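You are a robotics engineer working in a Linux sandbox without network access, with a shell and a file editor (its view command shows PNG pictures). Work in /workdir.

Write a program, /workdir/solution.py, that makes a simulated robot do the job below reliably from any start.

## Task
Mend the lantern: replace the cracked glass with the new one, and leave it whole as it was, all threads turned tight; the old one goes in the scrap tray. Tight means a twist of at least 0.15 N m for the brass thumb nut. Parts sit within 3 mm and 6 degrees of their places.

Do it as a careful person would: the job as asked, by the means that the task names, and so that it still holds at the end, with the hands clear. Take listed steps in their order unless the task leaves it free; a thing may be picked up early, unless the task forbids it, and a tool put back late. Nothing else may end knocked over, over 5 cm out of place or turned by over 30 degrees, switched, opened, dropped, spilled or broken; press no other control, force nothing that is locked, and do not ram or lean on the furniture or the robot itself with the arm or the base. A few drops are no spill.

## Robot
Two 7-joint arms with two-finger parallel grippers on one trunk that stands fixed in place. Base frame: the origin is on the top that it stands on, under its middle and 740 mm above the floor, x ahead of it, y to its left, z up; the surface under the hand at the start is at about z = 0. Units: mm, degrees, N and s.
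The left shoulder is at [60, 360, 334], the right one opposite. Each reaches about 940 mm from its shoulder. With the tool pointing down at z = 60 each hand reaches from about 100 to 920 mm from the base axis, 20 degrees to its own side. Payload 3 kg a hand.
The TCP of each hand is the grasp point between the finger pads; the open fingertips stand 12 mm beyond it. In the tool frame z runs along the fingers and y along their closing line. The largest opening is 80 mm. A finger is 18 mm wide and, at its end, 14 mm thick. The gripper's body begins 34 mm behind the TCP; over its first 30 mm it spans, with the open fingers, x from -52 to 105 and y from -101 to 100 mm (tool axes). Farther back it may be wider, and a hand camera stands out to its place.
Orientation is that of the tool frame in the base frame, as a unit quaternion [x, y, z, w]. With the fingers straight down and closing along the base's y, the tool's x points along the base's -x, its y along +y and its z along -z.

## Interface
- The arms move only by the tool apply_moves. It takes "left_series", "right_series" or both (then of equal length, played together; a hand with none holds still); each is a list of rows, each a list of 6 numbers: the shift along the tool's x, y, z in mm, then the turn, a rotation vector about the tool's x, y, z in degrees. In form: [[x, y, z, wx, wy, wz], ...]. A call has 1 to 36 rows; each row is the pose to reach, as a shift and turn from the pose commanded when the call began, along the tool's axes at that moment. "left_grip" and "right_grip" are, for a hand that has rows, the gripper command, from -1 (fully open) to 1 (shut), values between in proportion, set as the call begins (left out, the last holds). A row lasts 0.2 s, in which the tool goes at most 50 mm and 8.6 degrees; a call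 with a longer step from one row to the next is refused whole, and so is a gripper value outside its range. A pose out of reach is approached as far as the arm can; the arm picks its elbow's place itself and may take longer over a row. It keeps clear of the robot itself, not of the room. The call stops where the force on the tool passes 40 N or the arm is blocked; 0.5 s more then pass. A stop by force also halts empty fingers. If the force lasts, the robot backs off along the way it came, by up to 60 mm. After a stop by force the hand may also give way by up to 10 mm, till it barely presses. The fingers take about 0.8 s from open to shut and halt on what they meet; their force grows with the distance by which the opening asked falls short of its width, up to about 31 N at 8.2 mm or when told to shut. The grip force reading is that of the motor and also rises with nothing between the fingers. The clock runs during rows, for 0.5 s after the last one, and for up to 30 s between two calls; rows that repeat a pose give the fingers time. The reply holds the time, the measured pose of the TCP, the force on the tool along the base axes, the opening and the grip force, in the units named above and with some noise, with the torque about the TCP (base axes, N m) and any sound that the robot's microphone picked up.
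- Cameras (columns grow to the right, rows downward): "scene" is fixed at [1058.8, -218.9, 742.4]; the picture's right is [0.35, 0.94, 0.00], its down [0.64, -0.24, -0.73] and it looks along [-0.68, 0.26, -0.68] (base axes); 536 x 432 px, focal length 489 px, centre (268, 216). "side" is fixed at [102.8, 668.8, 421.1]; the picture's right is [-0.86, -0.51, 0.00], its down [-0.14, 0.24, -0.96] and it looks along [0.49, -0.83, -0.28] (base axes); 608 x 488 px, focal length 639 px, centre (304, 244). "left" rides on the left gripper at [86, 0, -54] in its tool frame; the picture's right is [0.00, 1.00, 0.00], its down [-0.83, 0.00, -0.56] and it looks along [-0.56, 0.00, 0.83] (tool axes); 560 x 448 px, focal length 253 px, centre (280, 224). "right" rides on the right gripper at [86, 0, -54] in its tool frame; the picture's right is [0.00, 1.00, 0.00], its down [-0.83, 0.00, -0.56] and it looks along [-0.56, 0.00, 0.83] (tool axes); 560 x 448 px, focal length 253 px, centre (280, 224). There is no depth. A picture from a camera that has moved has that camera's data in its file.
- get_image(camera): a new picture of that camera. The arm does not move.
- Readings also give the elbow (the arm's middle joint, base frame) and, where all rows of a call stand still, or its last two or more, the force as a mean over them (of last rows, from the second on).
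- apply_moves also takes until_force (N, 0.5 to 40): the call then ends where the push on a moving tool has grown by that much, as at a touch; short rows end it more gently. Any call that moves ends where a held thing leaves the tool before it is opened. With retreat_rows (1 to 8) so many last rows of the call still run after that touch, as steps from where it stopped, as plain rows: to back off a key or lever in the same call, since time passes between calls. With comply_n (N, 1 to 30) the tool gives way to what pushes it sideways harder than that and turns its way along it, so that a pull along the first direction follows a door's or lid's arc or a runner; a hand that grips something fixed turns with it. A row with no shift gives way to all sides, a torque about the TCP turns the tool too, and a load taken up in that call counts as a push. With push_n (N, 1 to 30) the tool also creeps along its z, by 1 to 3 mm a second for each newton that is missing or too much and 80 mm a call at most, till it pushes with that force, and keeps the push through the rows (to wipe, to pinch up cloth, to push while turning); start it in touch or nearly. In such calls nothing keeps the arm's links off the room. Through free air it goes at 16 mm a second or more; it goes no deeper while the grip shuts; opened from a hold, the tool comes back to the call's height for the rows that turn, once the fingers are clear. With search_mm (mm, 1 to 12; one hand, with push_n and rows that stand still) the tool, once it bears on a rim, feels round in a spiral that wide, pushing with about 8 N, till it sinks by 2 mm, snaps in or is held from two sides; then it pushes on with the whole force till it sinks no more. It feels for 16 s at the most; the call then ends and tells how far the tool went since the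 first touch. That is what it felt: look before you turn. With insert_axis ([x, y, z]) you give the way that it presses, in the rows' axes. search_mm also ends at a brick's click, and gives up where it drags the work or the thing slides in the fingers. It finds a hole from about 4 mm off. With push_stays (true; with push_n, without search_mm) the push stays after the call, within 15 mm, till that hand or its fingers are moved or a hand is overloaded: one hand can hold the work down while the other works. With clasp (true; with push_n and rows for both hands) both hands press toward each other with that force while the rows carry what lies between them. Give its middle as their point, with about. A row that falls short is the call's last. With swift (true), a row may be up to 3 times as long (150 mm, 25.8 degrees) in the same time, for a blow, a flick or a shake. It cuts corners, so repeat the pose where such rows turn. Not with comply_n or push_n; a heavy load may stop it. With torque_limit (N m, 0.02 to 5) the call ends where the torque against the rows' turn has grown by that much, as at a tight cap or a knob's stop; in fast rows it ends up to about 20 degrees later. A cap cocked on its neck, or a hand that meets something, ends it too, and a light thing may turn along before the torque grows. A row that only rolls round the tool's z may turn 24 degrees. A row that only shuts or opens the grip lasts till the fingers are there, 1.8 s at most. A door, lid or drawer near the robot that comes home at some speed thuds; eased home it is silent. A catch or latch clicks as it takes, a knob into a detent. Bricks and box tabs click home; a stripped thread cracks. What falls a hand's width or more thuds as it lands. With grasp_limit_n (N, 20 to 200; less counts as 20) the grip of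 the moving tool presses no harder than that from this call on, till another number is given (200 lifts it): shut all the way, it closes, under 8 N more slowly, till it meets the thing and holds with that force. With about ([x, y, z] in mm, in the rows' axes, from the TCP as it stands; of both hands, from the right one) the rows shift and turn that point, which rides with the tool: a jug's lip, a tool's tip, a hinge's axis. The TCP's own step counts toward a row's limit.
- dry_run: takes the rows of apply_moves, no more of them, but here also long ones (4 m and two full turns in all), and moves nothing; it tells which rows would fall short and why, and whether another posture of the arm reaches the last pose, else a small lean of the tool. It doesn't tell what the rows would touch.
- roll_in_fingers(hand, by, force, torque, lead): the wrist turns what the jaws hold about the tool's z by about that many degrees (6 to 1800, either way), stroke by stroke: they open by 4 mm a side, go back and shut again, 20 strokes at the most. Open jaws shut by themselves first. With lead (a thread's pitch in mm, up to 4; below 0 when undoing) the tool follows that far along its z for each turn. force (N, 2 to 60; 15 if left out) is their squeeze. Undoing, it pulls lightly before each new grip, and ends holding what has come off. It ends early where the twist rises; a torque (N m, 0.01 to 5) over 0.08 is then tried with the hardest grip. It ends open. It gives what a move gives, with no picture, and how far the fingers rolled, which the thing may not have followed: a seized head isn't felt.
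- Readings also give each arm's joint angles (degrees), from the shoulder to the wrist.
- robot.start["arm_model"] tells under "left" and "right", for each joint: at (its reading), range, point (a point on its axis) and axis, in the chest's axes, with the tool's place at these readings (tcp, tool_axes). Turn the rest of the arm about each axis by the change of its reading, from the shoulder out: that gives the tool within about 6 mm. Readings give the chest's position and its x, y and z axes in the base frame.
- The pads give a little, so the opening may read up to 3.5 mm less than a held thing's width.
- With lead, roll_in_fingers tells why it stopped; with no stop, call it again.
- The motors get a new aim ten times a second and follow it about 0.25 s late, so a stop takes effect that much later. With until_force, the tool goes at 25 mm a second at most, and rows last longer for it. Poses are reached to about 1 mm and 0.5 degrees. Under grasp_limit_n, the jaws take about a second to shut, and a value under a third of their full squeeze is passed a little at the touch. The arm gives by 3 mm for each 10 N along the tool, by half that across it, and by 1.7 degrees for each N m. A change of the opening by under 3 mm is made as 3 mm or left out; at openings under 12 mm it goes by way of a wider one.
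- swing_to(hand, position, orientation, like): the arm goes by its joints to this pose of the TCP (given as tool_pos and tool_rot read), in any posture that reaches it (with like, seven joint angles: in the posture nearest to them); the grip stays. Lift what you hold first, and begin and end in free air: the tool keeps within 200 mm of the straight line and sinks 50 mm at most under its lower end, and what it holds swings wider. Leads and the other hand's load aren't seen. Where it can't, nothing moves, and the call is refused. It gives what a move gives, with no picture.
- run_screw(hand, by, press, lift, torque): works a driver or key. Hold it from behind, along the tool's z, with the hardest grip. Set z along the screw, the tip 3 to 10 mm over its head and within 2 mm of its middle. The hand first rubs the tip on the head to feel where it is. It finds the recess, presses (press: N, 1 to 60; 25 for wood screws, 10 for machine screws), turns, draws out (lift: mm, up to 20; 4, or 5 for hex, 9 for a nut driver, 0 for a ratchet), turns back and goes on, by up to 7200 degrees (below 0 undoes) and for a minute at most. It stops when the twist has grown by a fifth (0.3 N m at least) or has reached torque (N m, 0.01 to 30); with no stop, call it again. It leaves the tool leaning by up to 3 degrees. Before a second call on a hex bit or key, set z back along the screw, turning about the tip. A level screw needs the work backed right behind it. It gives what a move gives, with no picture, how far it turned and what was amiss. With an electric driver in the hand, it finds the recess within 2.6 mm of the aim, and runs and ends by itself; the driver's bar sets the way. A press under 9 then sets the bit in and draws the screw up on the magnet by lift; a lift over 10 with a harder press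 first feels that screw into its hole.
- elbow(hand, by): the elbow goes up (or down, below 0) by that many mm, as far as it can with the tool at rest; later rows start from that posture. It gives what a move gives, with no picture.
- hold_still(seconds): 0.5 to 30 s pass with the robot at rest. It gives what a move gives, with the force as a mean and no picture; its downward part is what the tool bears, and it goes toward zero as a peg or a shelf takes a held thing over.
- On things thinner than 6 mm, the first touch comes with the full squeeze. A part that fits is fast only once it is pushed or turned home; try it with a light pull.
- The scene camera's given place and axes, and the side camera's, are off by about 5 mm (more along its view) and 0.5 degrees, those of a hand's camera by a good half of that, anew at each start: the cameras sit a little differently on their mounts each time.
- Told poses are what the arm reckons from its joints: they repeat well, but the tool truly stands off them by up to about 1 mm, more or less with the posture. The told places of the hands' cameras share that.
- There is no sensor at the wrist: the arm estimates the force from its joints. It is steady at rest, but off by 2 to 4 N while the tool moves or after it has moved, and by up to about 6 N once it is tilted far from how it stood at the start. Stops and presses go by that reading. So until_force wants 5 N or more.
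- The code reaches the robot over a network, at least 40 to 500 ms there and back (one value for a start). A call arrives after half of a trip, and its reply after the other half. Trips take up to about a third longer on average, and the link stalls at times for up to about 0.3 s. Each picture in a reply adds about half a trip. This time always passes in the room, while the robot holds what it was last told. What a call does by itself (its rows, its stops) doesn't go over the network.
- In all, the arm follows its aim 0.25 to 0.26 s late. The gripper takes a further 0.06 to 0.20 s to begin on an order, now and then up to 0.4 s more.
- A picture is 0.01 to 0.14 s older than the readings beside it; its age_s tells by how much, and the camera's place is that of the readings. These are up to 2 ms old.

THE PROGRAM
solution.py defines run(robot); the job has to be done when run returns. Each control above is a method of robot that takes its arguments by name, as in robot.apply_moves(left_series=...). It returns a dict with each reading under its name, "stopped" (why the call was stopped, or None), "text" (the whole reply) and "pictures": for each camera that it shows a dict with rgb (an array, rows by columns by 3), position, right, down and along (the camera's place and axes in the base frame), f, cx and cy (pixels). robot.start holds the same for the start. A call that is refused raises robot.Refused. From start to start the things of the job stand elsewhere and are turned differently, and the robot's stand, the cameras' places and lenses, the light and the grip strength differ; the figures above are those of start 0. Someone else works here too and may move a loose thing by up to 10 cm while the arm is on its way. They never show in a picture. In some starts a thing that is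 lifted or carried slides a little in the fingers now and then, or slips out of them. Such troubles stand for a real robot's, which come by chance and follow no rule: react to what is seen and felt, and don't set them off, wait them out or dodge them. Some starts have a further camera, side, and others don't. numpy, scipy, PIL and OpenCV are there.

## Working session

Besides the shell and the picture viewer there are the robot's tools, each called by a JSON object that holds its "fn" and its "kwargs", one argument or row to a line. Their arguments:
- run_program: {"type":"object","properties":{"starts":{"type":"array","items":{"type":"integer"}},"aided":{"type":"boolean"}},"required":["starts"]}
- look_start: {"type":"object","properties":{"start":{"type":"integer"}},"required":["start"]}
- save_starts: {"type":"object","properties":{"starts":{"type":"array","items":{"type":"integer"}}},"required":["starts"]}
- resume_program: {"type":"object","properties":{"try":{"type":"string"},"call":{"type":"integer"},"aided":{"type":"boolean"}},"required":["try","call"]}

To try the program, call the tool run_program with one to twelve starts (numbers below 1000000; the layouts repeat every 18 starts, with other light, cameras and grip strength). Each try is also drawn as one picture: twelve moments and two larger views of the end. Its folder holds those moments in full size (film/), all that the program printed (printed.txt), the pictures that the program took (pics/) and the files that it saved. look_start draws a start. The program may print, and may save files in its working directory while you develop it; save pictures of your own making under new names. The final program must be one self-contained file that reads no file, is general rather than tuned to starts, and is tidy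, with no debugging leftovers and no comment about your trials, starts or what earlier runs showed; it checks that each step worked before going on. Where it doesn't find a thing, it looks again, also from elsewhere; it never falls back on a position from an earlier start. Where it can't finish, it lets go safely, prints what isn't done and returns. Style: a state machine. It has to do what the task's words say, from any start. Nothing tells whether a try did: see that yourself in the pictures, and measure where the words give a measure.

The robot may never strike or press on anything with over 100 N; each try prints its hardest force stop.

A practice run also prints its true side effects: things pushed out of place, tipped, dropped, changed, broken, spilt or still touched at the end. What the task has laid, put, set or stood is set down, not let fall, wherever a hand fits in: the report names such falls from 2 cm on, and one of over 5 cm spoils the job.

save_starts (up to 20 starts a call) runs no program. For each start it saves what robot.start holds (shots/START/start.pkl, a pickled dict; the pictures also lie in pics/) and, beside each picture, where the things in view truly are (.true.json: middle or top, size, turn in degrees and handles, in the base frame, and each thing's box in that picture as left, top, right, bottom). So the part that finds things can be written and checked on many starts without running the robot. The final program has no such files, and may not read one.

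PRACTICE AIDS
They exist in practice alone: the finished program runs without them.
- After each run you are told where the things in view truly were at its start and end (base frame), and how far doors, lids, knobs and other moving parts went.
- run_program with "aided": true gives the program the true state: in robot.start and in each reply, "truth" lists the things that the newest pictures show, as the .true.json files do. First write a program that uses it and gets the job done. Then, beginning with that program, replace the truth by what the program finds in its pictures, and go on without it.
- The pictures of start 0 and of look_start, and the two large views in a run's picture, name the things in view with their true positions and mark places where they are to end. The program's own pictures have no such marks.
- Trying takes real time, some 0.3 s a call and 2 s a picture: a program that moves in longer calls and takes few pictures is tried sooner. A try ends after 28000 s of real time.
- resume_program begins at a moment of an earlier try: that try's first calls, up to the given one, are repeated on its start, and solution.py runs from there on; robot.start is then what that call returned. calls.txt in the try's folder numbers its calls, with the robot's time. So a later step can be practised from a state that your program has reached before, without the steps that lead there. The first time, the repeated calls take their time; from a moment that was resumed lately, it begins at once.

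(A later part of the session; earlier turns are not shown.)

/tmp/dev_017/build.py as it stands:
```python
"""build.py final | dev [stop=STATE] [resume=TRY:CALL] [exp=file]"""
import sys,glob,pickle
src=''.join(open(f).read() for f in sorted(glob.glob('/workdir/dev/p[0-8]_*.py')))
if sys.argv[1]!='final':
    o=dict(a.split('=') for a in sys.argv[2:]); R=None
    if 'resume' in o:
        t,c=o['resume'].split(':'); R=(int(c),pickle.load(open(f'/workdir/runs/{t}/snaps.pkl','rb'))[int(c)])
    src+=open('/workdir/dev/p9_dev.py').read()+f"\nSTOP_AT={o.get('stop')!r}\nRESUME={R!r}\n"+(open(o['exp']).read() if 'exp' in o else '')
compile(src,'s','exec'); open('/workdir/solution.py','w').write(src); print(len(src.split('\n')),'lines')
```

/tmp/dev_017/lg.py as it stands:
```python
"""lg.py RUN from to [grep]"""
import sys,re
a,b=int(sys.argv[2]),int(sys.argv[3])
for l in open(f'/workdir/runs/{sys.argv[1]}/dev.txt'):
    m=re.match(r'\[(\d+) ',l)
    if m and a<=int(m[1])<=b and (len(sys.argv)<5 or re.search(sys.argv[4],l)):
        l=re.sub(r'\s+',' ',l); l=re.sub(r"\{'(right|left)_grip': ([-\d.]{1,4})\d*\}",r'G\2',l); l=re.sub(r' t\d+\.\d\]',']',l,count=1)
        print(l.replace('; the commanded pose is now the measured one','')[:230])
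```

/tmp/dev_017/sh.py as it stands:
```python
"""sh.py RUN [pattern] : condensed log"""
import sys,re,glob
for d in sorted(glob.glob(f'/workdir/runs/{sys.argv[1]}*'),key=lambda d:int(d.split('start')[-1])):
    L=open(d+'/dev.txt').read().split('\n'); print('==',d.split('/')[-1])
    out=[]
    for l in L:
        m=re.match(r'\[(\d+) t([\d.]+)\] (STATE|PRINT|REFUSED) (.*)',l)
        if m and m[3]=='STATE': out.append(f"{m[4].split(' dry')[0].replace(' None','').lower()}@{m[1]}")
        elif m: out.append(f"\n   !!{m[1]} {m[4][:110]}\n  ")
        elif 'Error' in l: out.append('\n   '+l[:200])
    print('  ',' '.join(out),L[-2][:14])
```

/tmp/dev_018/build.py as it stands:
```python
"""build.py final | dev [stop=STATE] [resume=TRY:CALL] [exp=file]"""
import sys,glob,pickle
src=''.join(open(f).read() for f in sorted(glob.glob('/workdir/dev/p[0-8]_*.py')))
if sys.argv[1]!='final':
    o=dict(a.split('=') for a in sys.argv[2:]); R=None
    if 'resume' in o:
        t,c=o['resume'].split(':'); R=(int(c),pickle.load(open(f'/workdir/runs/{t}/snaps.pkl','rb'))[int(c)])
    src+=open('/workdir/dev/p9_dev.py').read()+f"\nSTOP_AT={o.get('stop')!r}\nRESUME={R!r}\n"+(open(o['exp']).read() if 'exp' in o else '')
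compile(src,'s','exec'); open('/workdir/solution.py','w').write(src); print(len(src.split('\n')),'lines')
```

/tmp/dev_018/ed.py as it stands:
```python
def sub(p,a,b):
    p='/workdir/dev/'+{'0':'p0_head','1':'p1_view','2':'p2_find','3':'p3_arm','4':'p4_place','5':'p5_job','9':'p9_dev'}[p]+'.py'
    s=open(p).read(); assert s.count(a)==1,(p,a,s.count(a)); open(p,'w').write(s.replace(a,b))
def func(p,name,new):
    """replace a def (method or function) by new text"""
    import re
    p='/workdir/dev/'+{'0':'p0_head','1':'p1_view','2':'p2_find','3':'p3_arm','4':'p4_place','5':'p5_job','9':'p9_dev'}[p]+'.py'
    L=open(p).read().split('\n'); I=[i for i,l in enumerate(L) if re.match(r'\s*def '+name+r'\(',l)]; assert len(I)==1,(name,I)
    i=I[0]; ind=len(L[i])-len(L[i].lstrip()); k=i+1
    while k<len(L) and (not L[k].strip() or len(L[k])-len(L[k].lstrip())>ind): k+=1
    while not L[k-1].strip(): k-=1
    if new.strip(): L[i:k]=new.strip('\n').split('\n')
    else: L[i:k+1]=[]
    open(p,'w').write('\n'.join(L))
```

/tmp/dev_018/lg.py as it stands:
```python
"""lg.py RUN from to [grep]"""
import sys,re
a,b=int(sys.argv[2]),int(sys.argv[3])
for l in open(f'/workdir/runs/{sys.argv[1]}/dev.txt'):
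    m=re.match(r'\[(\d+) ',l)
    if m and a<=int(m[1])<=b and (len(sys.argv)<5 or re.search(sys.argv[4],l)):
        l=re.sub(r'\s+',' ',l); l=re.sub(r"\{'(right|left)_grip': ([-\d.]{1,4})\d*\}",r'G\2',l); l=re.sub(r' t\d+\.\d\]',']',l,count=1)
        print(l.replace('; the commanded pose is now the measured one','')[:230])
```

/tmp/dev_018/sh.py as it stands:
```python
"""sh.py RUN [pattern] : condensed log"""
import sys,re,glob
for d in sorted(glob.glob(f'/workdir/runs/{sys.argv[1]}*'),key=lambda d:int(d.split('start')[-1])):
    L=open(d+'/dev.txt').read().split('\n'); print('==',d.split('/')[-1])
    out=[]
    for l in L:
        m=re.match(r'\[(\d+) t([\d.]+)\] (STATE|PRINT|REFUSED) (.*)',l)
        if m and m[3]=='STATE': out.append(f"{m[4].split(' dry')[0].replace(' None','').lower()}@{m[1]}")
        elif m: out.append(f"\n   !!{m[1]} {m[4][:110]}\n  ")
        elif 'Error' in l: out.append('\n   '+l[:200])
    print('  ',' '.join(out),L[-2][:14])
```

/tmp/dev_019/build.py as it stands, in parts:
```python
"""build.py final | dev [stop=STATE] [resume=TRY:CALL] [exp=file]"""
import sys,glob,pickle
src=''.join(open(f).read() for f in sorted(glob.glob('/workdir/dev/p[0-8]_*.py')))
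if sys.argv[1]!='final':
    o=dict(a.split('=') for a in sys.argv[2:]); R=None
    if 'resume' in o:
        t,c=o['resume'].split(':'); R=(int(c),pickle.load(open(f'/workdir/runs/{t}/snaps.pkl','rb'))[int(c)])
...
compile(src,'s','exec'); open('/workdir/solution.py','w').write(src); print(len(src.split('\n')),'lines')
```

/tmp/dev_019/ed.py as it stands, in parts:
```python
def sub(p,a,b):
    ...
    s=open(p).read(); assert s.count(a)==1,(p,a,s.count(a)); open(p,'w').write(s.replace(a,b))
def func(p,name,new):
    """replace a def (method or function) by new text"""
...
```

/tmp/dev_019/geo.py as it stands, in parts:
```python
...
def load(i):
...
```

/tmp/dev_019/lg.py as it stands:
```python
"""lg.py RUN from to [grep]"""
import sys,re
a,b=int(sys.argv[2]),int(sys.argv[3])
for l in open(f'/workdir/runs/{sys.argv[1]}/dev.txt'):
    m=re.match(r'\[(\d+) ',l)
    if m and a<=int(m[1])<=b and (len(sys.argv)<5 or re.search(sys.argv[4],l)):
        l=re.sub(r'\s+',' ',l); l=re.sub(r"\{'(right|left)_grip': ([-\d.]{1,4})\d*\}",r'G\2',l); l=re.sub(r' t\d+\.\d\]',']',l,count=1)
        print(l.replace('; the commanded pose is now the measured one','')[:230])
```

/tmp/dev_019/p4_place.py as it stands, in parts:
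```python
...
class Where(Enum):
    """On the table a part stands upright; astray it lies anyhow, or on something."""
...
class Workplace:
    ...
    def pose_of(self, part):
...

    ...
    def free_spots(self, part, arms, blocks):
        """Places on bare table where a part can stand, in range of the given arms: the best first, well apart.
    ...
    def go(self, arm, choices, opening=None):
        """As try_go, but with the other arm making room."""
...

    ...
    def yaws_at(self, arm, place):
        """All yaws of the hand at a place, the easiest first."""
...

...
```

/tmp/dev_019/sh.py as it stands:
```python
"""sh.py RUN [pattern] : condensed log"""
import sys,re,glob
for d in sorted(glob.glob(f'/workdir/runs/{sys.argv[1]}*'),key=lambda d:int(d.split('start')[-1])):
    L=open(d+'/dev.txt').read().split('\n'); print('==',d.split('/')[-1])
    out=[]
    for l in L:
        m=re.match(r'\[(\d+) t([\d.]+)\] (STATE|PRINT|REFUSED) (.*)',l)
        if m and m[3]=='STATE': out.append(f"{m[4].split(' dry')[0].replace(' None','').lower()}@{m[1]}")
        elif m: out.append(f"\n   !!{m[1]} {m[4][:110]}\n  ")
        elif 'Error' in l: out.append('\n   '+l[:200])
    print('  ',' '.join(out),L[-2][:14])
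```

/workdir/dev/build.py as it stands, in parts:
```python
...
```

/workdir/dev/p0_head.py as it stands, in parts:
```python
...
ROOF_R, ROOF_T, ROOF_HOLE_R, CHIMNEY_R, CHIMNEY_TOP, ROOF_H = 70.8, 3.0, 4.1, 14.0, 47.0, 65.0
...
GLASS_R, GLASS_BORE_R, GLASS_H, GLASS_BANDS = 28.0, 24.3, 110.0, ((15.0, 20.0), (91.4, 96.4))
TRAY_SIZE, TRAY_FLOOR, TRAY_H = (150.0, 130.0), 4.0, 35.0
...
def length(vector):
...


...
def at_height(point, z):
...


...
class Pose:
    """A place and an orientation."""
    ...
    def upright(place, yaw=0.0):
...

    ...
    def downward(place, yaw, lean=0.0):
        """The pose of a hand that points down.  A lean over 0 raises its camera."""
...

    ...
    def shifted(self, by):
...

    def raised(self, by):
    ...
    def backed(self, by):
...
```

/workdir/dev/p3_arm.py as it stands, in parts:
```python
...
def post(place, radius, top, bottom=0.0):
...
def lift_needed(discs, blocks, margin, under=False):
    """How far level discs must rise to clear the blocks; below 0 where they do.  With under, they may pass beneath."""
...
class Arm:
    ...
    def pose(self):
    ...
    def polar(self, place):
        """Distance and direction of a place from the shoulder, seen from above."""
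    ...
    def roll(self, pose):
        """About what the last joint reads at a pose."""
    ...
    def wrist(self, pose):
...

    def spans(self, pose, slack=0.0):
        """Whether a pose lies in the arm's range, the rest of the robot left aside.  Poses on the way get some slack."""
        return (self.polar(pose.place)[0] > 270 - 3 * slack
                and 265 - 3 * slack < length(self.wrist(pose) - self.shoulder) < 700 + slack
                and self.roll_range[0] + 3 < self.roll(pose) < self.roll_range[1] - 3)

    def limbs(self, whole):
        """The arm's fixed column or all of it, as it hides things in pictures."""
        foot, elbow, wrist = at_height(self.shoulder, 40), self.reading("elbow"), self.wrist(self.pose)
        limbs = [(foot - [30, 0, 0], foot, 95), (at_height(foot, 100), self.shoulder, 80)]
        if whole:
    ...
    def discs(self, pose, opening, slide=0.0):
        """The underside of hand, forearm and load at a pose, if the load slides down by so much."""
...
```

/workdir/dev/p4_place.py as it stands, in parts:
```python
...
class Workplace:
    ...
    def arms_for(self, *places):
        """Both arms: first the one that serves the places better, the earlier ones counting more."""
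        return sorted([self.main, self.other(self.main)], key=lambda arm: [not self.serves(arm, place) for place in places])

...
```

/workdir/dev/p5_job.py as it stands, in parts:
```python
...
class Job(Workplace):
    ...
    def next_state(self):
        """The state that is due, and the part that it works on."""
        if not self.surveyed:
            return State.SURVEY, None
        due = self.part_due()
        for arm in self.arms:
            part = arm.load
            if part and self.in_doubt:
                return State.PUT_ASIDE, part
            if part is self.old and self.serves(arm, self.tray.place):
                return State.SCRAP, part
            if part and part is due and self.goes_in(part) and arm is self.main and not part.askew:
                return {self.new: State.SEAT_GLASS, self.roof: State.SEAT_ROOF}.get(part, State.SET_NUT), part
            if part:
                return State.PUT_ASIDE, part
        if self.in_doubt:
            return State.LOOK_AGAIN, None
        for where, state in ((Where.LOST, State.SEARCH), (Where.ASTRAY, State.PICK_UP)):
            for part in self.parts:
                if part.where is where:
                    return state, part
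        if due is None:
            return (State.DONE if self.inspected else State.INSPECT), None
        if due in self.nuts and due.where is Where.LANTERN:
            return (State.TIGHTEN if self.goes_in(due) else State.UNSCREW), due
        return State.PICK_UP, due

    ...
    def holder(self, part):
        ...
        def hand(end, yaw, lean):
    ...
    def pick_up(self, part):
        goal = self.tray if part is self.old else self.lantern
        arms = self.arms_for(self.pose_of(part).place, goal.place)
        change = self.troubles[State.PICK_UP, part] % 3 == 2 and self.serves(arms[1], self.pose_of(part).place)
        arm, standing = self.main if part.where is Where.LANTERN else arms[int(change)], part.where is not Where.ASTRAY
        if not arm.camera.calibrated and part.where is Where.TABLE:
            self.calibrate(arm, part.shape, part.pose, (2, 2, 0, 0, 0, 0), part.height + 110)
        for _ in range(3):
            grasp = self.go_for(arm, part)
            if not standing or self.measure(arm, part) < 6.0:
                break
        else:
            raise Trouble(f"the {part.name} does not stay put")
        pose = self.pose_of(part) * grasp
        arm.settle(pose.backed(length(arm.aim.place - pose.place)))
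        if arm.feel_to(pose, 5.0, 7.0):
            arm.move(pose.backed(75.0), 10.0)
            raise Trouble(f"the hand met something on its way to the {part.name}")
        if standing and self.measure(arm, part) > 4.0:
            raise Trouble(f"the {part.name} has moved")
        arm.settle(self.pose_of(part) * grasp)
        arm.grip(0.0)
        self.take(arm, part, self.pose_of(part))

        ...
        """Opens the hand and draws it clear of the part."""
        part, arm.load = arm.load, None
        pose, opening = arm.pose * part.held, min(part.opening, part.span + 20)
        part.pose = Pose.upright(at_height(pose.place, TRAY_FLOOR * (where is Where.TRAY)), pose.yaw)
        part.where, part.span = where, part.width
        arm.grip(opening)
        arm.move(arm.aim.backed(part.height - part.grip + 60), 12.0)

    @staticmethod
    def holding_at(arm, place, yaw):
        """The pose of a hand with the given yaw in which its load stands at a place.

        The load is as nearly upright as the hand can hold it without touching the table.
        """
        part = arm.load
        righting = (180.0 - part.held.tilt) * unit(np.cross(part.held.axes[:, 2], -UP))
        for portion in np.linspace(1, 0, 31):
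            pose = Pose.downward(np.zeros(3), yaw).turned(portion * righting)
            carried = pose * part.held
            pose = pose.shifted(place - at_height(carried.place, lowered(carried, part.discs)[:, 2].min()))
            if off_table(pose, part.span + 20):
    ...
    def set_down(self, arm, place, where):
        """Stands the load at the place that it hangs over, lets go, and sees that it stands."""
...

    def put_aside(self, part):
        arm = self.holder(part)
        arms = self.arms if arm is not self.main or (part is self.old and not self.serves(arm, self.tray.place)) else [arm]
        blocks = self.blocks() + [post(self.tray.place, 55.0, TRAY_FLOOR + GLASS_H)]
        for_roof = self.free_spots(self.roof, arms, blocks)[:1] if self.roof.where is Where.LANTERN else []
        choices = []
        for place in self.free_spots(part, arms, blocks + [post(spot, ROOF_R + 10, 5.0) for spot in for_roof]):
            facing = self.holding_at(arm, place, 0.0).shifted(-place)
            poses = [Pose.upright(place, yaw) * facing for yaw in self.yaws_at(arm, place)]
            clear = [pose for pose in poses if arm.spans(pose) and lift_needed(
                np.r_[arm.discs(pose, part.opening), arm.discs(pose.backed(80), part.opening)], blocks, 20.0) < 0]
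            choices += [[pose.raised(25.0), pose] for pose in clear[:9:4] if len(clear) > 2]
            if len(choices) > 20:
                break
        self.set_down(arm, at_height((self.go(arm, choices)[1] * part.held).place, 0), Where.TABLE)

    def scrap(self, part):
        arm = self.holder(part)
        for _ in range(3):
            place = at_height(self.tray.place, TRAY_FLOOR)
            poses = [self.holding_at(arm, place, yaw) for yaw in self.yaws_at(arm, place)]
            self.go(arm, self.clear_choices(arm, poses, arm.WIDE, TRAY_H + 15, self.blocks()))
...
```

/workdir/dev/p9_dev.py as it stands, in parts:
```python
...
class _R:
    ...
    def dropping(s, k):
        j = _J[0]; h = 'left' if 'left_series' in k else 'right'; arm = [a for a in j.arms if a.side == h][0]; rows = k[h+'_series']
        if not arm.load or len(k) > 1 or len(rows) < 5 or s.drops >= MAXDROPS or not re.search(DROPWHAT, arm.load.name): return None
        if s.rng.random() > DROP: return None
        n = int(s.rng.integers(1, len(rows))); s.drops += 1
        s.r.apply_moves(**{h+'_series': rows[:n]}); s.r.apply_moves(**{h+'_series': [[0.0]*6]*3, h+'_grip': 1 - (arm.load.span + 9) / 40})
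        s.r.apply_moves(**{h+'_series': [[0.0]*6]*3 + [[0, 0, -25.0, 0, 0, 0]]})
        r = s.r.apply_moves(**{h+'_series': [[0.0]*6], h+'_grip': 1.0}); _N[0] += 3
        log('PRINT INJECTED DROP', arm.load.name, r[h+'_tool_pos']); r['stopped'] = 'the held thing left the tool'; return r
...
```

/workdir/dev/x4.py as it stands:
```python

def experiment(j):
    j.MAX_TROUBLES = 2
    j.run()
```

```bash
cd /workdir; python3 dev/sh.py 021 | cut -c1-700; python3 dev/lg.py 021_start7 0 2000 | awk '/STATE PUT_ASIDE/{f=1} f' | grep -v ' dry r' | cut -c1-210 | head -60
```

```text
== 021_start7
   unscrew nut@266 put_aside nut@535 
   !!553 PUT_ASIDE: the nut left the fingers
   search nut@555 
   !!573 noted nut TABLE [229.3 138.4   6. ] tilt 0 axis 0 
   pick_up roof@573 put_aside roof@585 pick_up cracked glass@595 put_aside cracked glass@609 pick_up cracked glass@618 put_aside cracked glass@632 pick_up cracked glass@641 put_aside cracked glass@655 pick_up cracked glass@664 put_aside cracked glass@678 pick_up cracked glass@687 put_aside cracked glass@701 pick_up cracked glass@710 put_aside cracked glass@724 pick_up cracked glass@733 put_aside cracked glass@747 pick_up cracked glass@756 put_aside cracked glass@770 pick_up cracked glass@779 put_aside cracked glass@791 pick_up cracked glass@800 put_aside cracked glass@812 pick_up cracked glass@821 put_aside cracked glass@835 pick_up cracked glass@844 put_aside cracked glass@855 pick_up crack
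   !!1042 Not done: the cracked glass is not in its place; the new glass is not in its place; the roof is not in its pla
   [1042 t1053.2]
[535] STATE PUT_ASIDE nut dry 63 real 463 cpu 3 
[553] r 36 [231.4 142.2 191.2] y54.3 tilt0.5 F[0.5, -0.6, -1.8] Tz-0.06 w0.0 g32.3 stopped in row 9 (right hand): the held thing left the tool ['heard: thud'] 
[553] PRINT PUT_ASIDE: the nut left the fingers 
[554] r 1 G0.75 [231.4 142.3 191. ] y54.3 tilt0.3 F[0.5, -0.6, -1.5] Tz-0.07 w10.1 g0.1 
[555] r 3 {'until_force': 15.0} [231.3 142.1 201. ] y54.3 tilt0.3 F[1.0, -1.1, -1.7] Tz0.0 w10.1 g0.0 
[555] STATE SEARCH nut dry 80 real 488 cpu 5 
[557] r 14 G-1.0 [193. 28.9 450.3] y71.0 tilt0.2 F[0.9, 0.3, -1.7] Tz0.03 w80.0 g0.0 
[560] r 14 G-1.0 [113.8 160.1 450.1] y-8.4 tilt0.4 F[0.7, -1.4, -0.7] Tz0.08 w80.0 g0.2 
[563] r 24 G-1.0 [337.6 85.7 449.3] y-208.2 tilt0.3 F[0.3, -0.5, -0.8] Tz-0.06 w80.0 g0.0 
[564] guesses nut [19, 20, 21] ['[229.2 137.3 7.5] t7 s0.98', '[199.5 -49.3 23.5] t83 s0.70'] 
[566] r 15 G-1.0 [230.1 137.9 140. ] y-218.4 tilt0.1 F[0.8, -0.7, -0.7] Tz0.07 w80.0 g0.0 
[569] r 12 G-1.0 [230. 137.5 140.2] y71.7 tilt0.3 F[1.3, 0.8, -0.4] Tz0.02 w80.0 g0.1 
[572] r 12 G-1.0 [230.1 137.6 140. ] y1.5 tilt0.3 F[0.4, -0.9, -0.6] Tz-0.03 w80.0 g0.0 
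[573] guesses nut [22, 23, 24] ['[229.8 138. 9.1] t15 s1.00'] 
[573] guesses nut [22, 23, 24] ['[230.1 138.3 6. ] t0 s1.00'] 
[573] best_fit 0 of 3 
[573] fit NUT [22, 23, 24] [229.3 138.4 -0.4] y0.0 t0.0 d[ 0. 1.1 -2. ] s0.91 ok 
[573] PRINT noted nut TABLE [229.3 138.4 6. ] tilt 0 axis 0 
[573] STATE PICK_UP roof dry 86 real 518 cpu 6 
[575] r 25 G-0.5 [247.1 319.3 241.2] y-221.8 tilt0.2 F[1.1, -0.1, -0.9] Tz-0.05 w60.1 g0.0 
[576] fit LANTERN [25] [246.8 317.8 0. ] y46.0 t0.0 d[-0.5 -1.2 0. ] s0.90 ok 
[577] r 2 [246.9 317.4 241.2] y-224.3 tilt0.3 F[2.2, 0.2, -1.1] Tz0.08 w60.1 g0.0 
[578] r 2 [245.8 318.4 240.2] y-223.9 tilt0.1 F[1.6, -0.1, -0.6] Tz0.06 w60.1 g0.1 
[579] r 2 [247.4 318.1 241.3] y-223.9 tilt0.1 F[1.8, 0.7, -1.1] Tz0.05 w60.1 g0.1 
[580] r 16 {'until_force': 7.0} [247.9 317.8 165.8] y-223.9 tilt0.1 F[0.7, -0.8, 0.2] Tz0.12 w60.1 g0.1 
[581] fit LANTERN [26] [246.6 318.8 0. ] y46.2 t0.0 d[-0.2 1. 0. ] s0.94 ok 
[582] r 2 [246.6 319.1 166.2] y-223.9 tilt0.1 F[0.6, -0.1, -1.2] Tz0.03 w60.1 g0.1 
[583] r 1 G1.0 [246.3 318.8 166.3] y-223.9 tilt0.3 F[0.4, -0.3, -0.6] Tz-0.02 w27.5 g40.8 
[584] r 6 {'until_force': 12.0} [245.8 318.9 191.7] y-223.9 tilt0.3 F[1.4, -1.5, -2.7] Tz-0.06 w27.5 g40.9 
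[585] fit ROOF [27] [246.1 318.6 154.2] y47.0 t0.1 d[-0. -0.4 0.8] s0.80 ok 
[585] STATE PUT_ASIDE roof dry 87 real 542 cpu 7 
[587] r 36 [405.3 -91.4 267.2] y83.8 tilt0.4 F[1.4, -2.2, -2.8] Tz0.01 w27.5 g40.9 
[588] r 14 [ 401.5 -125.5 62.9] y79.3 tilt0.3 F[1.0, -0.2, -3.0] Tz0.07 w27.3 g41.4 
[589] fit ROOF [28] [ 400.9 -126.2 24.3] y-7.0 t0.4 d[-0.6 -0.3 -1.2] s1.00 ok 
[590] r 2 [ 401.4 -125.5 63.3] y79.3 tilt0.3 F[0.8, -0.7, -2.6] Tz0.05 w27.3 g41.1 
[591] r 5 {'until_force': 7.0} [ 401.7 -124.9 49.1] y79.3 tilt0.3 F[1.4, -0.7, -2.6] Tz0.36 w27.3 g40.9 
[592] r 15 {'until_force': 6.0} [ 401.6 -125.3 38.7] y79.3 tilt0.2 F[0.8, -0.5, -1.2] Tz0.12 w27.3 g40.8 stopped in row 11 (right hand): the force on the tool changed by as much as was asked; the commanded pose
[593] r 1 G-0.1 [ 401.6 -125.4 38.7] y79.3 tilt0.3 F[0.7, -0.4, 0.8] Tz0.14 w47.5 g0.1 
[594] r 9 [ 401. -125.1 125.7] y79.3 tilt0.3 F[1.4, 0.0, -2.6] Tz-0.17 w47.5 g0.1 
[595] fit ROOF [29] [ 401.5 -126.1 0. ] y-7.0 t0.0 d[ 0.5 -0.2 0. ] s1.00 ok 
[595] STATE PICK_UP cracked glass dry 88 real 578 cpu 7 
[597] r 34 G-1.0 [246.7 318.2 191.5] y68.1 tilt0.3 F[2.3, 0.5, -0.8] Tz0.03 w80.0 g0.1 
[598] fit LANTERN [30] [247.2 318.1 0. ] y47.2 t0.0 d[ 0.6 -0.8 0. ] s0.91 ok 
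[599] r 2 [247.9 318.5 189.4] y69.5 tilt0.3 F[0.0, -0.2, -0.7] Tz-0.05 w80.0 g0.1 
[600] r 2 [247.1 317.8 190.7] y69.0 tilt0.1 F[1.5, -0.1, -1.0] Tz-0.01 w80.0 g0.0 
[601] r 2 [246.7 318.4 190.1] y69.3 tilt0.2 F[2.2, -0.6, 0.0] Tz0.05 w80.0 g0.0 
[602] r 16 {'until_force': 7.0} [246.7 318.7 118.6] y69.4 tilt0.2 F[2.0, -0.6, 0.4] Tz0.22 w80.0 g0.0 ["right hand out of reach, approached as far as the arm can: row 16 (row 16: the arm would meet the robot's 
[603] fit LANTERN [31] [247.2 318.9 0. ] y47.3 t0.0 d[0. 0.8 0. ] s0.68 ok 
[604] r 2 [246.9 318.6 118.7] y69.4 tilt0.2 F[1.9, -0.6, 0.4] Tz0.22 w80.0 g0.0 ["right hand out of reach, approached as far as the arm can: row 1 (row 1: the arm would meet the robot's body; short by 3.0 mm an
[605] r 2 [246.9 318.6 118.7] y69.4 tilt0.2 F[2.0, -0.6, 0.4] Tz0.23 w80.0 g0.0 ["right hand out of reach, approached as far as the arm can: row 1 (row 1: the arm would meet the robot's body; short by 4.0 mm an
[606] r 2 [246.9 318.6 118.7] y69.4 tilt0.2 F[2.0, -0.6, 0.3] Tz0.23 w80.0 g0.0 ["right hand out of reach, approached as far as the arm can: row 1 (row 1: the arm would meet the robot's body; short by 4.0 mm an
[607] r 1 G1.0 [246.9 318.6 118.2] y69.4 tilt0.2 F[0.5, -1.4, -0.1] Tz0.11 w55.0 g41.0 
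[608] r 14 {'until_force': 12.0} [247. 318.6 186.9] y69.4 tilt0.2 F[1.2, -1.3, -3.1] Tz-0.03 w55.2 g40.8 
[609] fit GLASS [32] [246.4 317.9 87.3] y69.4 t0.2 d[-0.9 -0.7 0.6] s0.84 ok 
[609] STATE PUT_ASIDE cracked glass dry 89 real 610 cpu 8 
[611] r 14 [367.3 259.6 127.6] y78.6 tilt0.5 F[0.5, -0.5, -1.7] Tz0.08 w55.2 g41.3 
[612] fit GLASS [33] [366.7 259.6 28.1] y78.6 t0.2 d[0.2 0.2 0.1] s0.75 ok 
[613] r 2 [367.3 259.4 130.4] y78.6 tilt0.5 F[2.0, -0.1, -1.3] Tz-0.02 w55.2 g41.2 
[614] r 7 {'until_force': 7.0} [367.7 259.4 109.7] y78.6 tilt0.6 F[1.3, -0.2, -0.4] Tz0.11 w55.2 g41.2 
[615] r 15 {'until_force': 6.0} [367.4 259.6 100.1] y78.6 tilt0.2 F[0.2, 0.4, 1.2] Tz0.1 w55.2 g41.2 stopped in row 13 (right hand): the force on the tool changed by as much as was asked; the commanded pose nowTraceback (most recent call last):
  File "/workdir/dev/lg.py", line 8, in <module>
    print(l.replace('; the commanded pose is now the measured one','')[:230])
    ~~~~~^^^^^^^^^^^^^^^^^^^^^^^^^^^^^^^^^^^^^^^^^^^^^^^^^^^^^^^^^^^^^^^^^^^^
BrokenPipeError: [Errno 32] Broken pipe
```

```bash
cd /workdir/dev; python3 lg.py 021_start7 266 535 | grep -v fit | awk 'NR<5 || (NR>58 && NR<72)' | cut -c1-150; cat > /tmp/e.py <<'EOF'
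import sys; sys.path.insert(0,'/workdir/dev')
from ed import *
func('3','spans','''
    def spans(self, pose, slack=0.0):
        """Whether a pose lies in the arm's range, the rest of the robot left aside.  Poses on the way get some slack."""
        return (self.polar(pose.place)[0] > 270 - 2 * slack
                and 220 - slack < length(self.wrist(pose) - self.shoulder) < 700 + slack
                and self.roll_range[0] + 3 < self.roll(pose) < self.roll_range[1] - 3)

    def serves(self, place):
        return 290 < self.polar(place)[0] < 750
''')
sub('4','''    @staticmethod
    def serves(arm, place):
        return arm.spans(Pose.downward(at_height(place, 100), arm.polar(place)[1])) and arm.polar(place)[0] < 750

''','')
sub('4',"[not self.serves(arm, place) for place in places]","[not arm.serves(place) for place in places]")
sub('5',"if part is self.old and self.serves(arm, self.tray.place):","if part is self.old and arm.serves(self.tray.place):")
sub('5',"self.serves(arms[1], self.pose_of(part).place)","arms[1].serves(self.pose_of(part).place)")
func('5','put_aside','''
    def put_aside(self, part):
        """Stands the load on a free spot: one that the other arm can work at too, if that has to take it on."""
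        arm = self.holder(part)
        arms = self.arms if arm is not self.main or (part is self.old and not arm.serves(self.tray.place)) else [arm]
        blocks = self.blocks() + [post(self.tray.place, 55.0, TRAY_FLOOR + GLASS_H)]
        for_roof = self.free_spots(self.roof, arms, blocks)[:1] if self.roof.where is Where.LANTERN else []

        def clear(hand, poses):
            return [pose for pose in poses if hand.spans(pose) and lift_needed(
                np.r_[hand.discs(pose, part.opening), hand.discs(pose.backed(80), part.opening)], blocks, 20.0) < 0]
        choices = []
        for place in self.free_spots(part, arms, blocks + [post(spot, ROOF_R + 10, 5.0) for spot in for_roof]):
            facing = self.holding_at(arm, place, 0.0).shifted(-place)
            poses = [Pose.upright(place, yaw) * facing for yaw in self.yaws_at(arm, place)]
            if all(len(clear(hand, poses)) > 2 for hand in arms):
                choices += [[pose.raised(25.0), pose] for pose in clear(arm, poses)[:9:4]]
            if len(choices) > 20:
                break
        self.set_down(arm, at_height((self.go(arm, choices)[1] * part.held).place, 0), Where.TABLE)
''')
EOF
python3 /tmp/e.py; grep -n "serves" p*.py | cut -c1-140; cd ..; python3 dev/build.py dev resume=021_start7:595 exp=dev/x4.py stop=TIGHTEN
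```

```text
[266] STATE UNSCREW nut dry 0 real 0 cpu 0 
[267] dry r 14/22 at [211. 280. 212.] y11 roll65 to [211. 280. 212.] y81 the other arm 
[268] dry r 17/27 at [183. 243. 212.] y14 roll65 to [211. 280. 212.] y81 the other arm 
[269] dry r 22/30 at [211. 280. 212.] y11 roll65 to [211. 280. 212.] y81 the other arm 
[324] dry r 17/27 at [183. 243. 212.] y15 roll64 to [211. 280. 212.] y41 the other arm 
[325] dry r 14/22 at [211. 280. 212.] y21 roll55 to [211. 280. 212.] y51 the other arm 
[326] dry r 17/27 at [183. 243. 212.] y23 roll56 to [211. 280. 212.] y51 the other arm 
[327] dry r 22/30 at [211. 280. 212.] y21 roll55 to [211. 280. 212.] y51 the other arm 
[328] dry r 15/34 at [ 88. 138. 212.] y29 roll58 to [211. 280. 212.] y51 the other arm 
[330] r 17 G0.05 [211.1 279.9 209.5] y21.2 tilt0.3 F[1.3, -1.3, -0.6] Tz0.03 w37.6 g0.0 
[332] r 6 [211.6 279.2 176.9] y51.6 tilt0.1 F[1.5, -1.3, 1.9] Tz0.09 w37.6 g0.0 
[333] r 2 [211.7 280.7 176.8] y51.4 tilt0.1 F[1.4, -2.0, 0.7] Tz0.15 w37.6 g0.0 
[334] r 2 [210.9 279.9 176.7] y51.4 tilt0.1 F[1.3, -0.6, 0.5] Tz0.21 w37.6 g0.0 
[336] r 3 [211.4 279.9 176.1] y21.4 tilt0.3 F[0.2, 0.1, 0.3] Tz-0.03 w37.6 g0.1 
[338] r 2 [211.6 280.1 165.8] y21.5 tilt0.2 F[-0.4, -0.8, -1.5] Tz0.14 w37.6 g0.1 
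[339] r 2 [211.6 280.1 165.9] y21.5 tilt0.2 F[-0.4, -0.8, -1.6] Tz0.16 w37.6 g0.0 
[340] r 2 [212.2 279.7 164.9] y21.5 tilt0.4 F[0.4, -0.8, 0.0] Tz0.27 w37.6 g0.1 
p3_arm.py:118:    def serves(self, place):
p4_place.py:127:        """Both arms: first the one that serves the places better, the earlier ones counting more."""
p4_place.py:128:        return sorted([self.main, self.other(self.main)], key=lambda arm: [not arm.serves(place) for place in places])
p5_job.py:42:            if part is self.old and arm.serves(self.tray.place):
p5_job.py:193:        change = self.troubles[State.PICK_UP, part] % 3 == 2 and arms[1].serves(self.pose_of(part).place)
p5_job.py:287:        arms = self.arms if arm is not self.main or (part is self.old and not arm.serves(self.tray.place)) else [arm]
2022 lines
```

{"fn": "resume_program", "kwargs": {
  "try": "021_start7",
  "call": 595,
  "aided": true
}}

```text
start 7: the program ran to its end; ended at 611 s after 305 calls; force stops 2, the hardest at 58 N; side effects: none; picture: runs/022_start7/film.png
truly, at the start (base frame, mm): glass middle [23.0, 198.0, 55.0], turned -44.0 degrees; lantern roof middle [247.0, 318.0, 161.0], turned -135.0 degrees; brass thumb nut middle [286.0, 357.0, 137.0], turned -135.0 degrees; brass thumb nut middle [209.0, 279.0, 137.0], turned -135.0 degrees; cracked glass middle [247.0, 318.0, 73.0], turned -135.0 degrees; lantern scrap top [337.0, 510.0, 4.0], turned -150.0 degrees; leaflet middle [470.0, 137.0, 133.0], turned -149.0 degrees; scrap tray middle [337.0, 510.0, 18.0], turned -150.0 degrees; lantern foot middle [247.0, 318.0, 71.0], turned -135.0 degrees
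truly, at the end (base frame, mm): glass middle [23.0, 198.0, 55.0], turned -44.0 degrees; lantern roof middle [247.0, 319.0, 161.0], turned -133.0 degrees; brass thumb nut middle [239.0, -15.0, 6.0], turned 33.0 degrees; brass thumb nut middle [236.0, -78.0, 6.0], turned -96.0 degrees; cracked glass middle [247.0, 319.0, 73.0], turned -133.0 degrees; lantern scrap top [337.0, 510.0, 4.0], turned -150.0 degrees; scrap tray middle [337.0, 510.0, 18.0], turned -150.0 degrees
PICK_UP: the right arm did not get there: out of reach
PICK_UP: the lantern is not where it was
LOOK_AGAIN: the lantern is not in sight
LOOK_AGAIN: the lantern is not in sight
Not done: the cracked glass is not in its place; the new glass is not in its place; the roof is not in its place; the nut is not tight; the nut is not tight.
```

```bash
cd /workdir; python3 - <<'EOF'
import sys; sys.path.insert(0,'/workdir/dev')
from ed import *
sub('9',"if s.rng.random() > DROP: return None","if s.rng.random() > (DROP / 3 if arm.load.name == 'nut' else DROP) or j.lantern.place[1] > 200: return None")
EOF
python3 dev/build.py dev stop=TIGHTEN drop=0.3 maxdrops=3
```

```text
2018 lines
```

{"fn": "run_program", "kwargs": {
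  "starts": [7,6,9,10,12,14,15,16,17],
  "aided": true
}}

```text
start 7: the program ran to its end; ended at 714 s after 763 calls; force stops 1, the hardest at 40 N; side effects: none; picture: runs/023_start7/film.png
truly, at the start (base frame, mm): glass middle [23.0, 198.0, 55.0], turned -44.0 degrees; lantern roof middle [247.0, 318.0, 161.0], turned -135.0 degrees; brass thumb nut middle [286.0, 357.0, 137.0], turned -135.0 degrees; brass thumb nut middle [209.0, 279.0, 137.0], turned -135.0 degrees; cracked glass middle [247.0, 318.0, 73.0], turned -135.0 degrees; lantern scrap top [337.0, 510.0, 4.0], turned -150.0 degrees; leaflet middle [470.0, 137.0, 133.0], turned -149.0 degrees; scrap tray middle [337.0, 510.0, 18.0], turned -150.0 degrees; lantern foot middle [247.0, 318.0, 71.0], turned -135.0 degrees
truly, at the end (base frame, mm): glass middle [248.0, 318.0, 73.0], turned -51.0 degrees; lantern roof middle [247.0, 319.0, 161.0], turned -133.0 degrees; brass thumb nut middle [285.0, 359.0, 143.0], turned 104.0 degrees; brass thumb nut middle [284.0, -126.0, 6.0], turned -5.0 degrees; cracked glass middle [338.0, 520.0, 59.0], turned -93.0 degrees; lantern scrap top [337.0, 510.0, 4.0], turned -150.0 degrees; lantern foot middle [247.0, 319.0, 71.0], turned -133.0 degrees; scrap tray middle [337.0, 510.0, 18.0], turned -150.0 degrees; leaflet middle [470.0, 137.0, 133.0], turned -149.0 degrees
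SEAT_ROOF: the roof left the fingers
The lantern is mended, and the cracked glass is in the tray.

start 6: the program ran to its end; ended at 769 s after 508 calls; force stops 0; side effects: none; picture: runs/023_start6/film.png
truly, at the start (base frame, mm): glass middle [328.0, 70.0, 55.0], turned 119.0 degrees; lantern roof middle [460.0, -35.0, 161.0], turned 135.0 degrees; brass thumb nut middle [498.0, -74.0, 137.0], turned 135.0 degrees; brass thumb nut middle [421.0, 3.0, 137.0], turned 135.0 degrees; cracked glass middle [460.0, -35.0, 73.0], turned 135.0 degrees; lantern scrap top [641.0, -92.0, 4.0], turned 140.0 degrees; leaflet middle [344.0, -286.0, 133.0], turned 150.0 degrees; scrap tray middle [641.0, -92.0, 18.0], turned 140.0 degrees; lantern foot middle [460.0, -35.0, 71.0], turned 135.0 degrees
truly, at the end (base frame, mm): glass middle [328.0, 70.0, 55.0], turned 119.0 degrees; lantern roof middle [420.0, 190.0, 33.0], turned 176.0 degrees; brass thumb nut middle [275.0, 154.0, 6.0], turned -77.0 degrees; brass thumb nut middle [200.0, 34.0, 6.0], turned -150.0 degrees; cracked glass middle [431.0, -144.0, 28.0], turned 73.0 degrees; lantern scrap top [641.0, -92.0, 4.0], turned 140.0 degrees; leaflet middle [344.0, -286.0, 133.0], turned 150.0 degrees; lantern foot middle [479.0, -2.0, 71.0], turned 174.0 degrees; scrap tray middle [641.0, -92.0, 18.0], turned 140.0 degrees
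PUT_ASIDE: the nut left the fingers
UNSCREW: the lantern turns along with the nut
PUT_ASIDE: the nut left the fingers
PICK_UP: the right arm finds no way
PICK_UP: the right arm finds no way
PICK_UP: the left arm finds no way
PICK_UP: the roof has moved
SCRAP: the cracked glass left the fingers
SCRAP: the right arm finds no way
SCRAP: the right arm finds no way
SCRAP: the right arm finds no way
SCRAP: the right arm finds no way
SCRAP: the right arm finds no way
SCRAP: the right arm finds no way
Not done: the cracked glass is not in its place; the new glass is not in its place; the roof is not in its place; the nut is not tight; the nut is not tight.

start 9: the program ran to its end; ended at 639 s after 433 calls; force stops 0; side effects: none; picture: runs/023_start9/film.png
truly, at the start (base frame, mm): glass middle [373.0, 139.0, 55.0], turned 82.0 degrees; lantern roof middle [460.0, -106.0, 161.0], turned 135.0 degrees; brass thumb nut middle [499.0, -145.0, 137.0], turned 135.0 degrees; brass thumb nut middle [421.0, -67.0, 137.0], turned 135.0 degrees; cracked glass middle [460.0, -106.0, 73.0], turned 135.0 degrees; lantern scrap top [659.0, -253.0, 4.0], turned 120.0 degrees; lantern foot middle [460.0, -106.0, 71.0], turned 135.0 degrees; leaflet middle [232.0, -231.0, 133.0], turned 135.0 degrees; scrap tray middle [659.0, -253.0, 18.0], turned 120.0 degrees
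truly, at the end (base frame, mm): glass middle [460.0, -106.0, 73.0], turned -164.0 degrees; lantern roof middle [461.0, -106.0, 161.0], turned 136.0 degrees; brass thumb nut middle [629.0, -59.0, 6.0], turned -176.0 degrees; brass thumb nut middle [422.0, -67.0, 143.0], turned 57.0 degrees; cracked glass middle [659.0, -261.0, 59.0], turned 18.0 degrees; lantern scrap top [659.0, -253.0, 4.0], turned 120.0 degrees; lantern foot middle [460.0, -106.0, 71.0], turned 135.0 degrees; leaflet middle [232.0, -231.0, 133.0], turned 135.0 degrees; scrap tray middle [659.0, -253.0, 18.0], turned 120.0 degrees
SEAT_ROOF: the roof left the fingers
The lantern is mended, and the cracked glass is in the tray.

start 10: the program ran to its end; ended at 1721 s after 1367 calls; force stops 2, the hardest at 40 N; side effects: lantern roof on the floor; picture: runs/023_start10/film.png
truly, at the start (base frame, mm): glass middle [456.0, 156.0, 55.0], turned -150.0 degrees; lantern roof middle [460.0, -35.0, 161.0], turned 135.0 degrees; brass thumb nut middle [498.0, -74.0, 137.0], turned 135.0 degrees; brass thumb nut middle [421.0, 3.0, 137.0], turned 135.0 degrees; cracked glass middle [460.0, -35.0, 73.0], turned 135.0 degrees; lantern scrap top [617.0, -183.0, 4.0], turned 104.0 degrees; scrap tray middle [617.0, -183.0, 18.0], turned 104.0 degrees; lantern foot middle [460.0, -35.0, 71.0], turned 135.0 degrees
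truly, at the end (base frame, mm): glass middle [457.0, -36.0, 73.0], turned -75.0 degrees; lantern roof middle [-432.0, 274.0, -715.0], turned -177.0 degrees; brass thumb nut middle [324.0, 203.0, 6.0], turned 170.0 degrees; brass thumb nut middle [663.0, -22.0, 6.0], turned -174.0 degrees; cracked glass middle [610.0, -180.0, 59.0], turned 56.0 degrees; lantern scrap top [617.0, -183.0, 4.0], turned 104.0 degrees
SEAT_GLASS: the new glass has slid in the fingers
SEAT_ROOF: the roof left the fingers
SEAT_ROOF: the roof left the fingers
SEAT_ROOF: the roof left the fingers
SEARCH: the right arm did not get there: stopped in row 6 (right hand): the arm was blocked (upper arm on something outside); the commanded pose is now the measured one
SEARCH: the right arm did not get there: stopped in row 3 (right hand): the arm was blocked (upper arm on something outside); the commanded pose is now the measured one
SEARCH: the right arm did not get there: stopped in row 4 (right hand): the arm was blocked (upper arm on something outside); the commanded pose is now the measured one
SEARCH: the right arm did not get there: out of reach
SEARCH: the right arm did not get there: stopped in row 20 (right hand): the arm was blocked; the commanded pose is now the measured one
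SEARCH: the roof is not in sight
SEARCH: the roof is not in sight
Not done: the roof is not in its place; the nut is not tight; the nut is not tight.

start 12: the program ran to its end; ended at 697 s after 474 calls; force stops 0; side effects: lantern nut1 on the floor; picture: runs/023_start12/film.png
truly, at the start (base frame, mm): glass middle [396.0, 155.0, 55.0], turned -115.0 degrees; lantern roof middle [389.0, -35.0, 161.0], turned 135.0 degrees; brass thumb nut middle [428.0, -74.0, 137.0], turned 135.0 degrees; brass thumb nut middle [350.0, 3.0, 137.0], turned 135.0 degrees; cracked glass middle [389.0, -35.0, 73.0], turned 135.0 degrees; lantern scrap top [603.0, -77.0, 4.0], turned 125.0 degrees; scrap tray middle [603.0, -77.0, 18.0], turned 125.0 degrees; lantern foot middle [389.0, -35.0, 71.0], turned 135.0 degrees; leaflet middle [210.0, -202.0, 133.0], turned 147.0 degrees
truly, at the end (base frame, mm): glass middle [383.0, -36.0, 73.0], turned -57.0 degrees; lantern roof middle [383.0, -36.0, 161.0], turned 138.0 degrees; brass thumb nut middle [960.0, -287.0, -728.0], turned 121.0 degrees; brass thumb nut middle [342.0, 1.0, 143.0], turned -152.0 degrees; cracked glass middle [601.0, -82.0, 59.0], turned 95.0 degrees; lantern scrap top [603.0, -77.0, 4.0], turned 125.0 degrees; lantern foot middle [383.0, -36.0, 71.0], turned 138.0 degrees; leaflet middle [210.0, -202.0, 133.0], turned 147.0 degrees; scrap tray middle [603.0, -77.0, 18.0], turned 125.0 degrees
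PUT_ASIDE: the nut does not stand where it should
The lantern is mended, and the cracked glass is in the tray.

start 14: the program ran to its end; ended at 589 s after 443 calls; force stops 0; side effects: none; picture: runs/023_start14/film.png
truly, at the start (base frame, mm): glass middle [319.0, 72.0, 55.0], turned 102.0 degrees; lantern roof middle [389.0, -35.0, 161.0], turned 135.0 degrees; brass thumb nut middle [428.0, -74.0, 137.0], turned 135.0 degrees; brass thumb nut middle [350.0, 4.0, 137.0], turned 135.0 degrees; cracked glass middle [389.0, -35.0, 73.0], turned 135.0 degrees; lantern scrap top [635.0, -96.0, 4.0], turned 128.0 degrees; scrap tray middle [635.0, -96.0, 18.0], turned 128.0 degrees; lantern foot middle [389.0, -35.0, 71.0], turned 135.0 degrees; leaflet middle [240.0, -212.0, 133.0], turned 146.0 degrees
truly, at the end (base frame, mm): glass middle [319.0, 72.0, 55.0], turned 102.0 degrees; lantern roof middle [385.0, -35.0, 161.0], turned 135.0 degrees; brass thumb nut middle [428.0, -55.0, 138.0], turned 5.0 degrees; brass thumb nut middle [507.0, 97.0, 6.0], turned -99.0 degrees; cracked glass middle [385.0, -36.0, 73.0], turned 135.0 degrees; lantern scrap top [635.0, -96.0, 4.0], turned 128.0 degrees; lantern foot middle [386.0, -36.0, 71.0], turned 135.0 degrees; leaflet middle [240.0, -212.0, 133.0], turned 146.0 degrees; scrap tray middle [635.0, -96.0, 18.0], turned 128.0 degrees
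PUT_ASIDE: the nut left the fingers
PICK_UP: the right arm finds no way
PICK_UP: the right arm finds no way
PICK_UP: the left arm finds no way
PICK_UP: the right arm finds no way
PICK_UP: the right arm finds no way
PICK_UP: the left arm finds no way
PICK_UP: the right arm finds no way
Not done: the cracked glass is not in its place; the new glass is not in its place; the nut is not tight; the nut is not tight.

start 15: the program ran to its end; ended at 776 s after 561 calls; force stops 0; side effects: none; picture: runs/023_start15/film.png
truly, at the start (base frame, mm): glass middle [445.0, 69.0, 55.0], turned -163.0 degrees; lantern roof middle [460.0, -106.0, 161.0], turned 135.0 degrees; brass thumb nut middle [498.0, -145.0, 137.0], turned 135.0 degrees; brass thumb nut middle [421.0, -67.0, 137.0], turned 135.0 degrees; cracked glass middle [460.0, -106.0, 73.0], turned 135.0 degrees; lantern scrap top [628.0, -291.0, 4.0], turned 147.0 degrees; leaflet middle [369.0, -372.0, 133.0], turned 126.0 degrees; scrap tray middle [628.0, -291.0, 18.0], turned 147.0 degrees; lantern foot middle [460.0, -106.0, 71.0], turned 135.0 degrees
truly, at the end (base frame, mm): glass middle [456.0, -107.0, 73.0], turned 124.0 degrees; lantern roof middle [457.0, -106.0, 161.0], turned 136.0 degrees; brass thumb nut middle [589.0, 12.0, 6.0], turned 102.0 degrees; brass thumb nut middle [417.0, -69.0, 143.0], turned 14.0 degrees; cracked glass middle [627.0, -286.0, 59.0], turned 15.0 degrees; lantern scrap top [628.0, -291.0, 4.0], turned 147.0 degrees; lantern foot middle [456.0, -107.0, 71.0], turned 136.0 degrees; leaflet middle [369.0, -372.0, 133.0], turned 126.0 degrees; scrap tray middle [628.0, -291.0, 18.0], turned 147.0 degrees
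SEAT_GLASS: the new glass left the fingers
PUT_ASIDE: the new glass left the fingers
PUT_ASIDE: the new glass does not stand where it should
The lantern is mended, and the cracked glass is in the tray.

start 16: the program ran to its end; ended at 806 s after 527 calls; force stops 0; side effects: none; picture: runs/023_start16/film.png
truly, at the start (base frame, mm): glass middle [363.0, 68.0, 55.0], turned -171.0 degrees; lantern roof middle [460.0, -35.0, 161.0], turned 135.0 degrees; brass thumb nut middle [498.0, -74.0, 137.0], turned 135.0 degrees; brass thumb nut middle [421.0, 3.0, 137.0], turned 135.0 degrees; cracked glass middle [460.0, -35.0, 73.0], turned 135.0 degrees; lantern scrap top [611.0, -198.0, 4.0], turned 164.0 degrees; leaflet middle [229.0, -167.0, 133.0], turned 142.0 degrees; scrap tray middle [611.0, -198.0, 18.0], turned 164.0 degrees; lantern foot middle [460.0, -35.0, 71.0], turned 135.0 degrees
truly, at the end (base frame, mm): glass middle [455.0, -38.0, 73.0], turned 19.0 degrees; lantern roof middle [455.0, -38.0, 161.0], turned -47.0 degrees; brass thumb nut middle [624.0, 69.0, 6.0], turned 133.0 degrees; brass thumb nut middle [418.0, 3.0, 143.0], turned 145.0 degrees; cracked glass middle [615.0, -196.0, 59.0], turned 137.0 degrees; lantern scrap top [611.0, -198.0, 4.0], turned 164.0 degrees; lantern foot middle [455.0, -38.0, 71.0], turned 133.0 degrees; leaflet middle [229.0, -167.0, 133.0], turned 142.0 degrees; scrap tray middle [611.0, -198.0, 18.0], turned 164.0 degrees
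SCRAP: the cracked glass left the fingers
SEAT_ROOF: the roof left the fingers
PUT_ASIDE: the right arm did not get there: out of reach
The lantern is mended, and the cracked glass is in the tray.

start 17: the program ran to its end; ended at 591 s after 453 calls; force stops 0; side effects: none; picture: runs/023_start17/film.png
truly, at the start (base frame, mm): glass middle [194.0, 44.0, 55.0], turned 175.0 degrees; lantern roof middle [318.0, -35.0, 161.0], turned 135.0 degrees; brass thumb nut middle [357.0, -74.0, 137.0], turned 135.0 degrees; brass thumb nut middle [279.0, 4.0, 137.0], turned 135.0 degrees; cracked glass middle [318.0, -35.0, 73.0], turned 135.0 degrees; lantern scrap top [451.0, -172.0, 4.0], turned 154.0 degrees; scrap tray middle [451.0, -172.0, 18.0], turned 154.0 degrees; leaflet middle [234.0, -270.0, 133.0], turned 136.0 degrees
truly, at the end (base frame, mm): glass middle [313.0, -37.0, 73.0], turned -145.0 degrees; lantern roof middle [313.0, -37.0, 161.0], turned 135.0 degrees; brass thumb nut middle [457.0, 59.0, 6.0], turned -156.0 degrees; brass thumb nut middle [275.0, 2.0, 143.0], turned -135.0 degrees; cracked glass middle [450.0, -175.0, 59.0], turned 109.0 degrees; lantern scrap top [451.0, -172.0, 4.0], turned 154.0 degrees; lantern foot middle [314.0, -37.0, 71.0], turned 135.0 degrees; leaflet middle [234.0, -270.0, 133.0], turned 136.0 degrees; scrap tray middle [451.0, -172.0, 18.0], turned 154.0 degrees
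The lantern is mended, and the cracked glass is in the tray.
```

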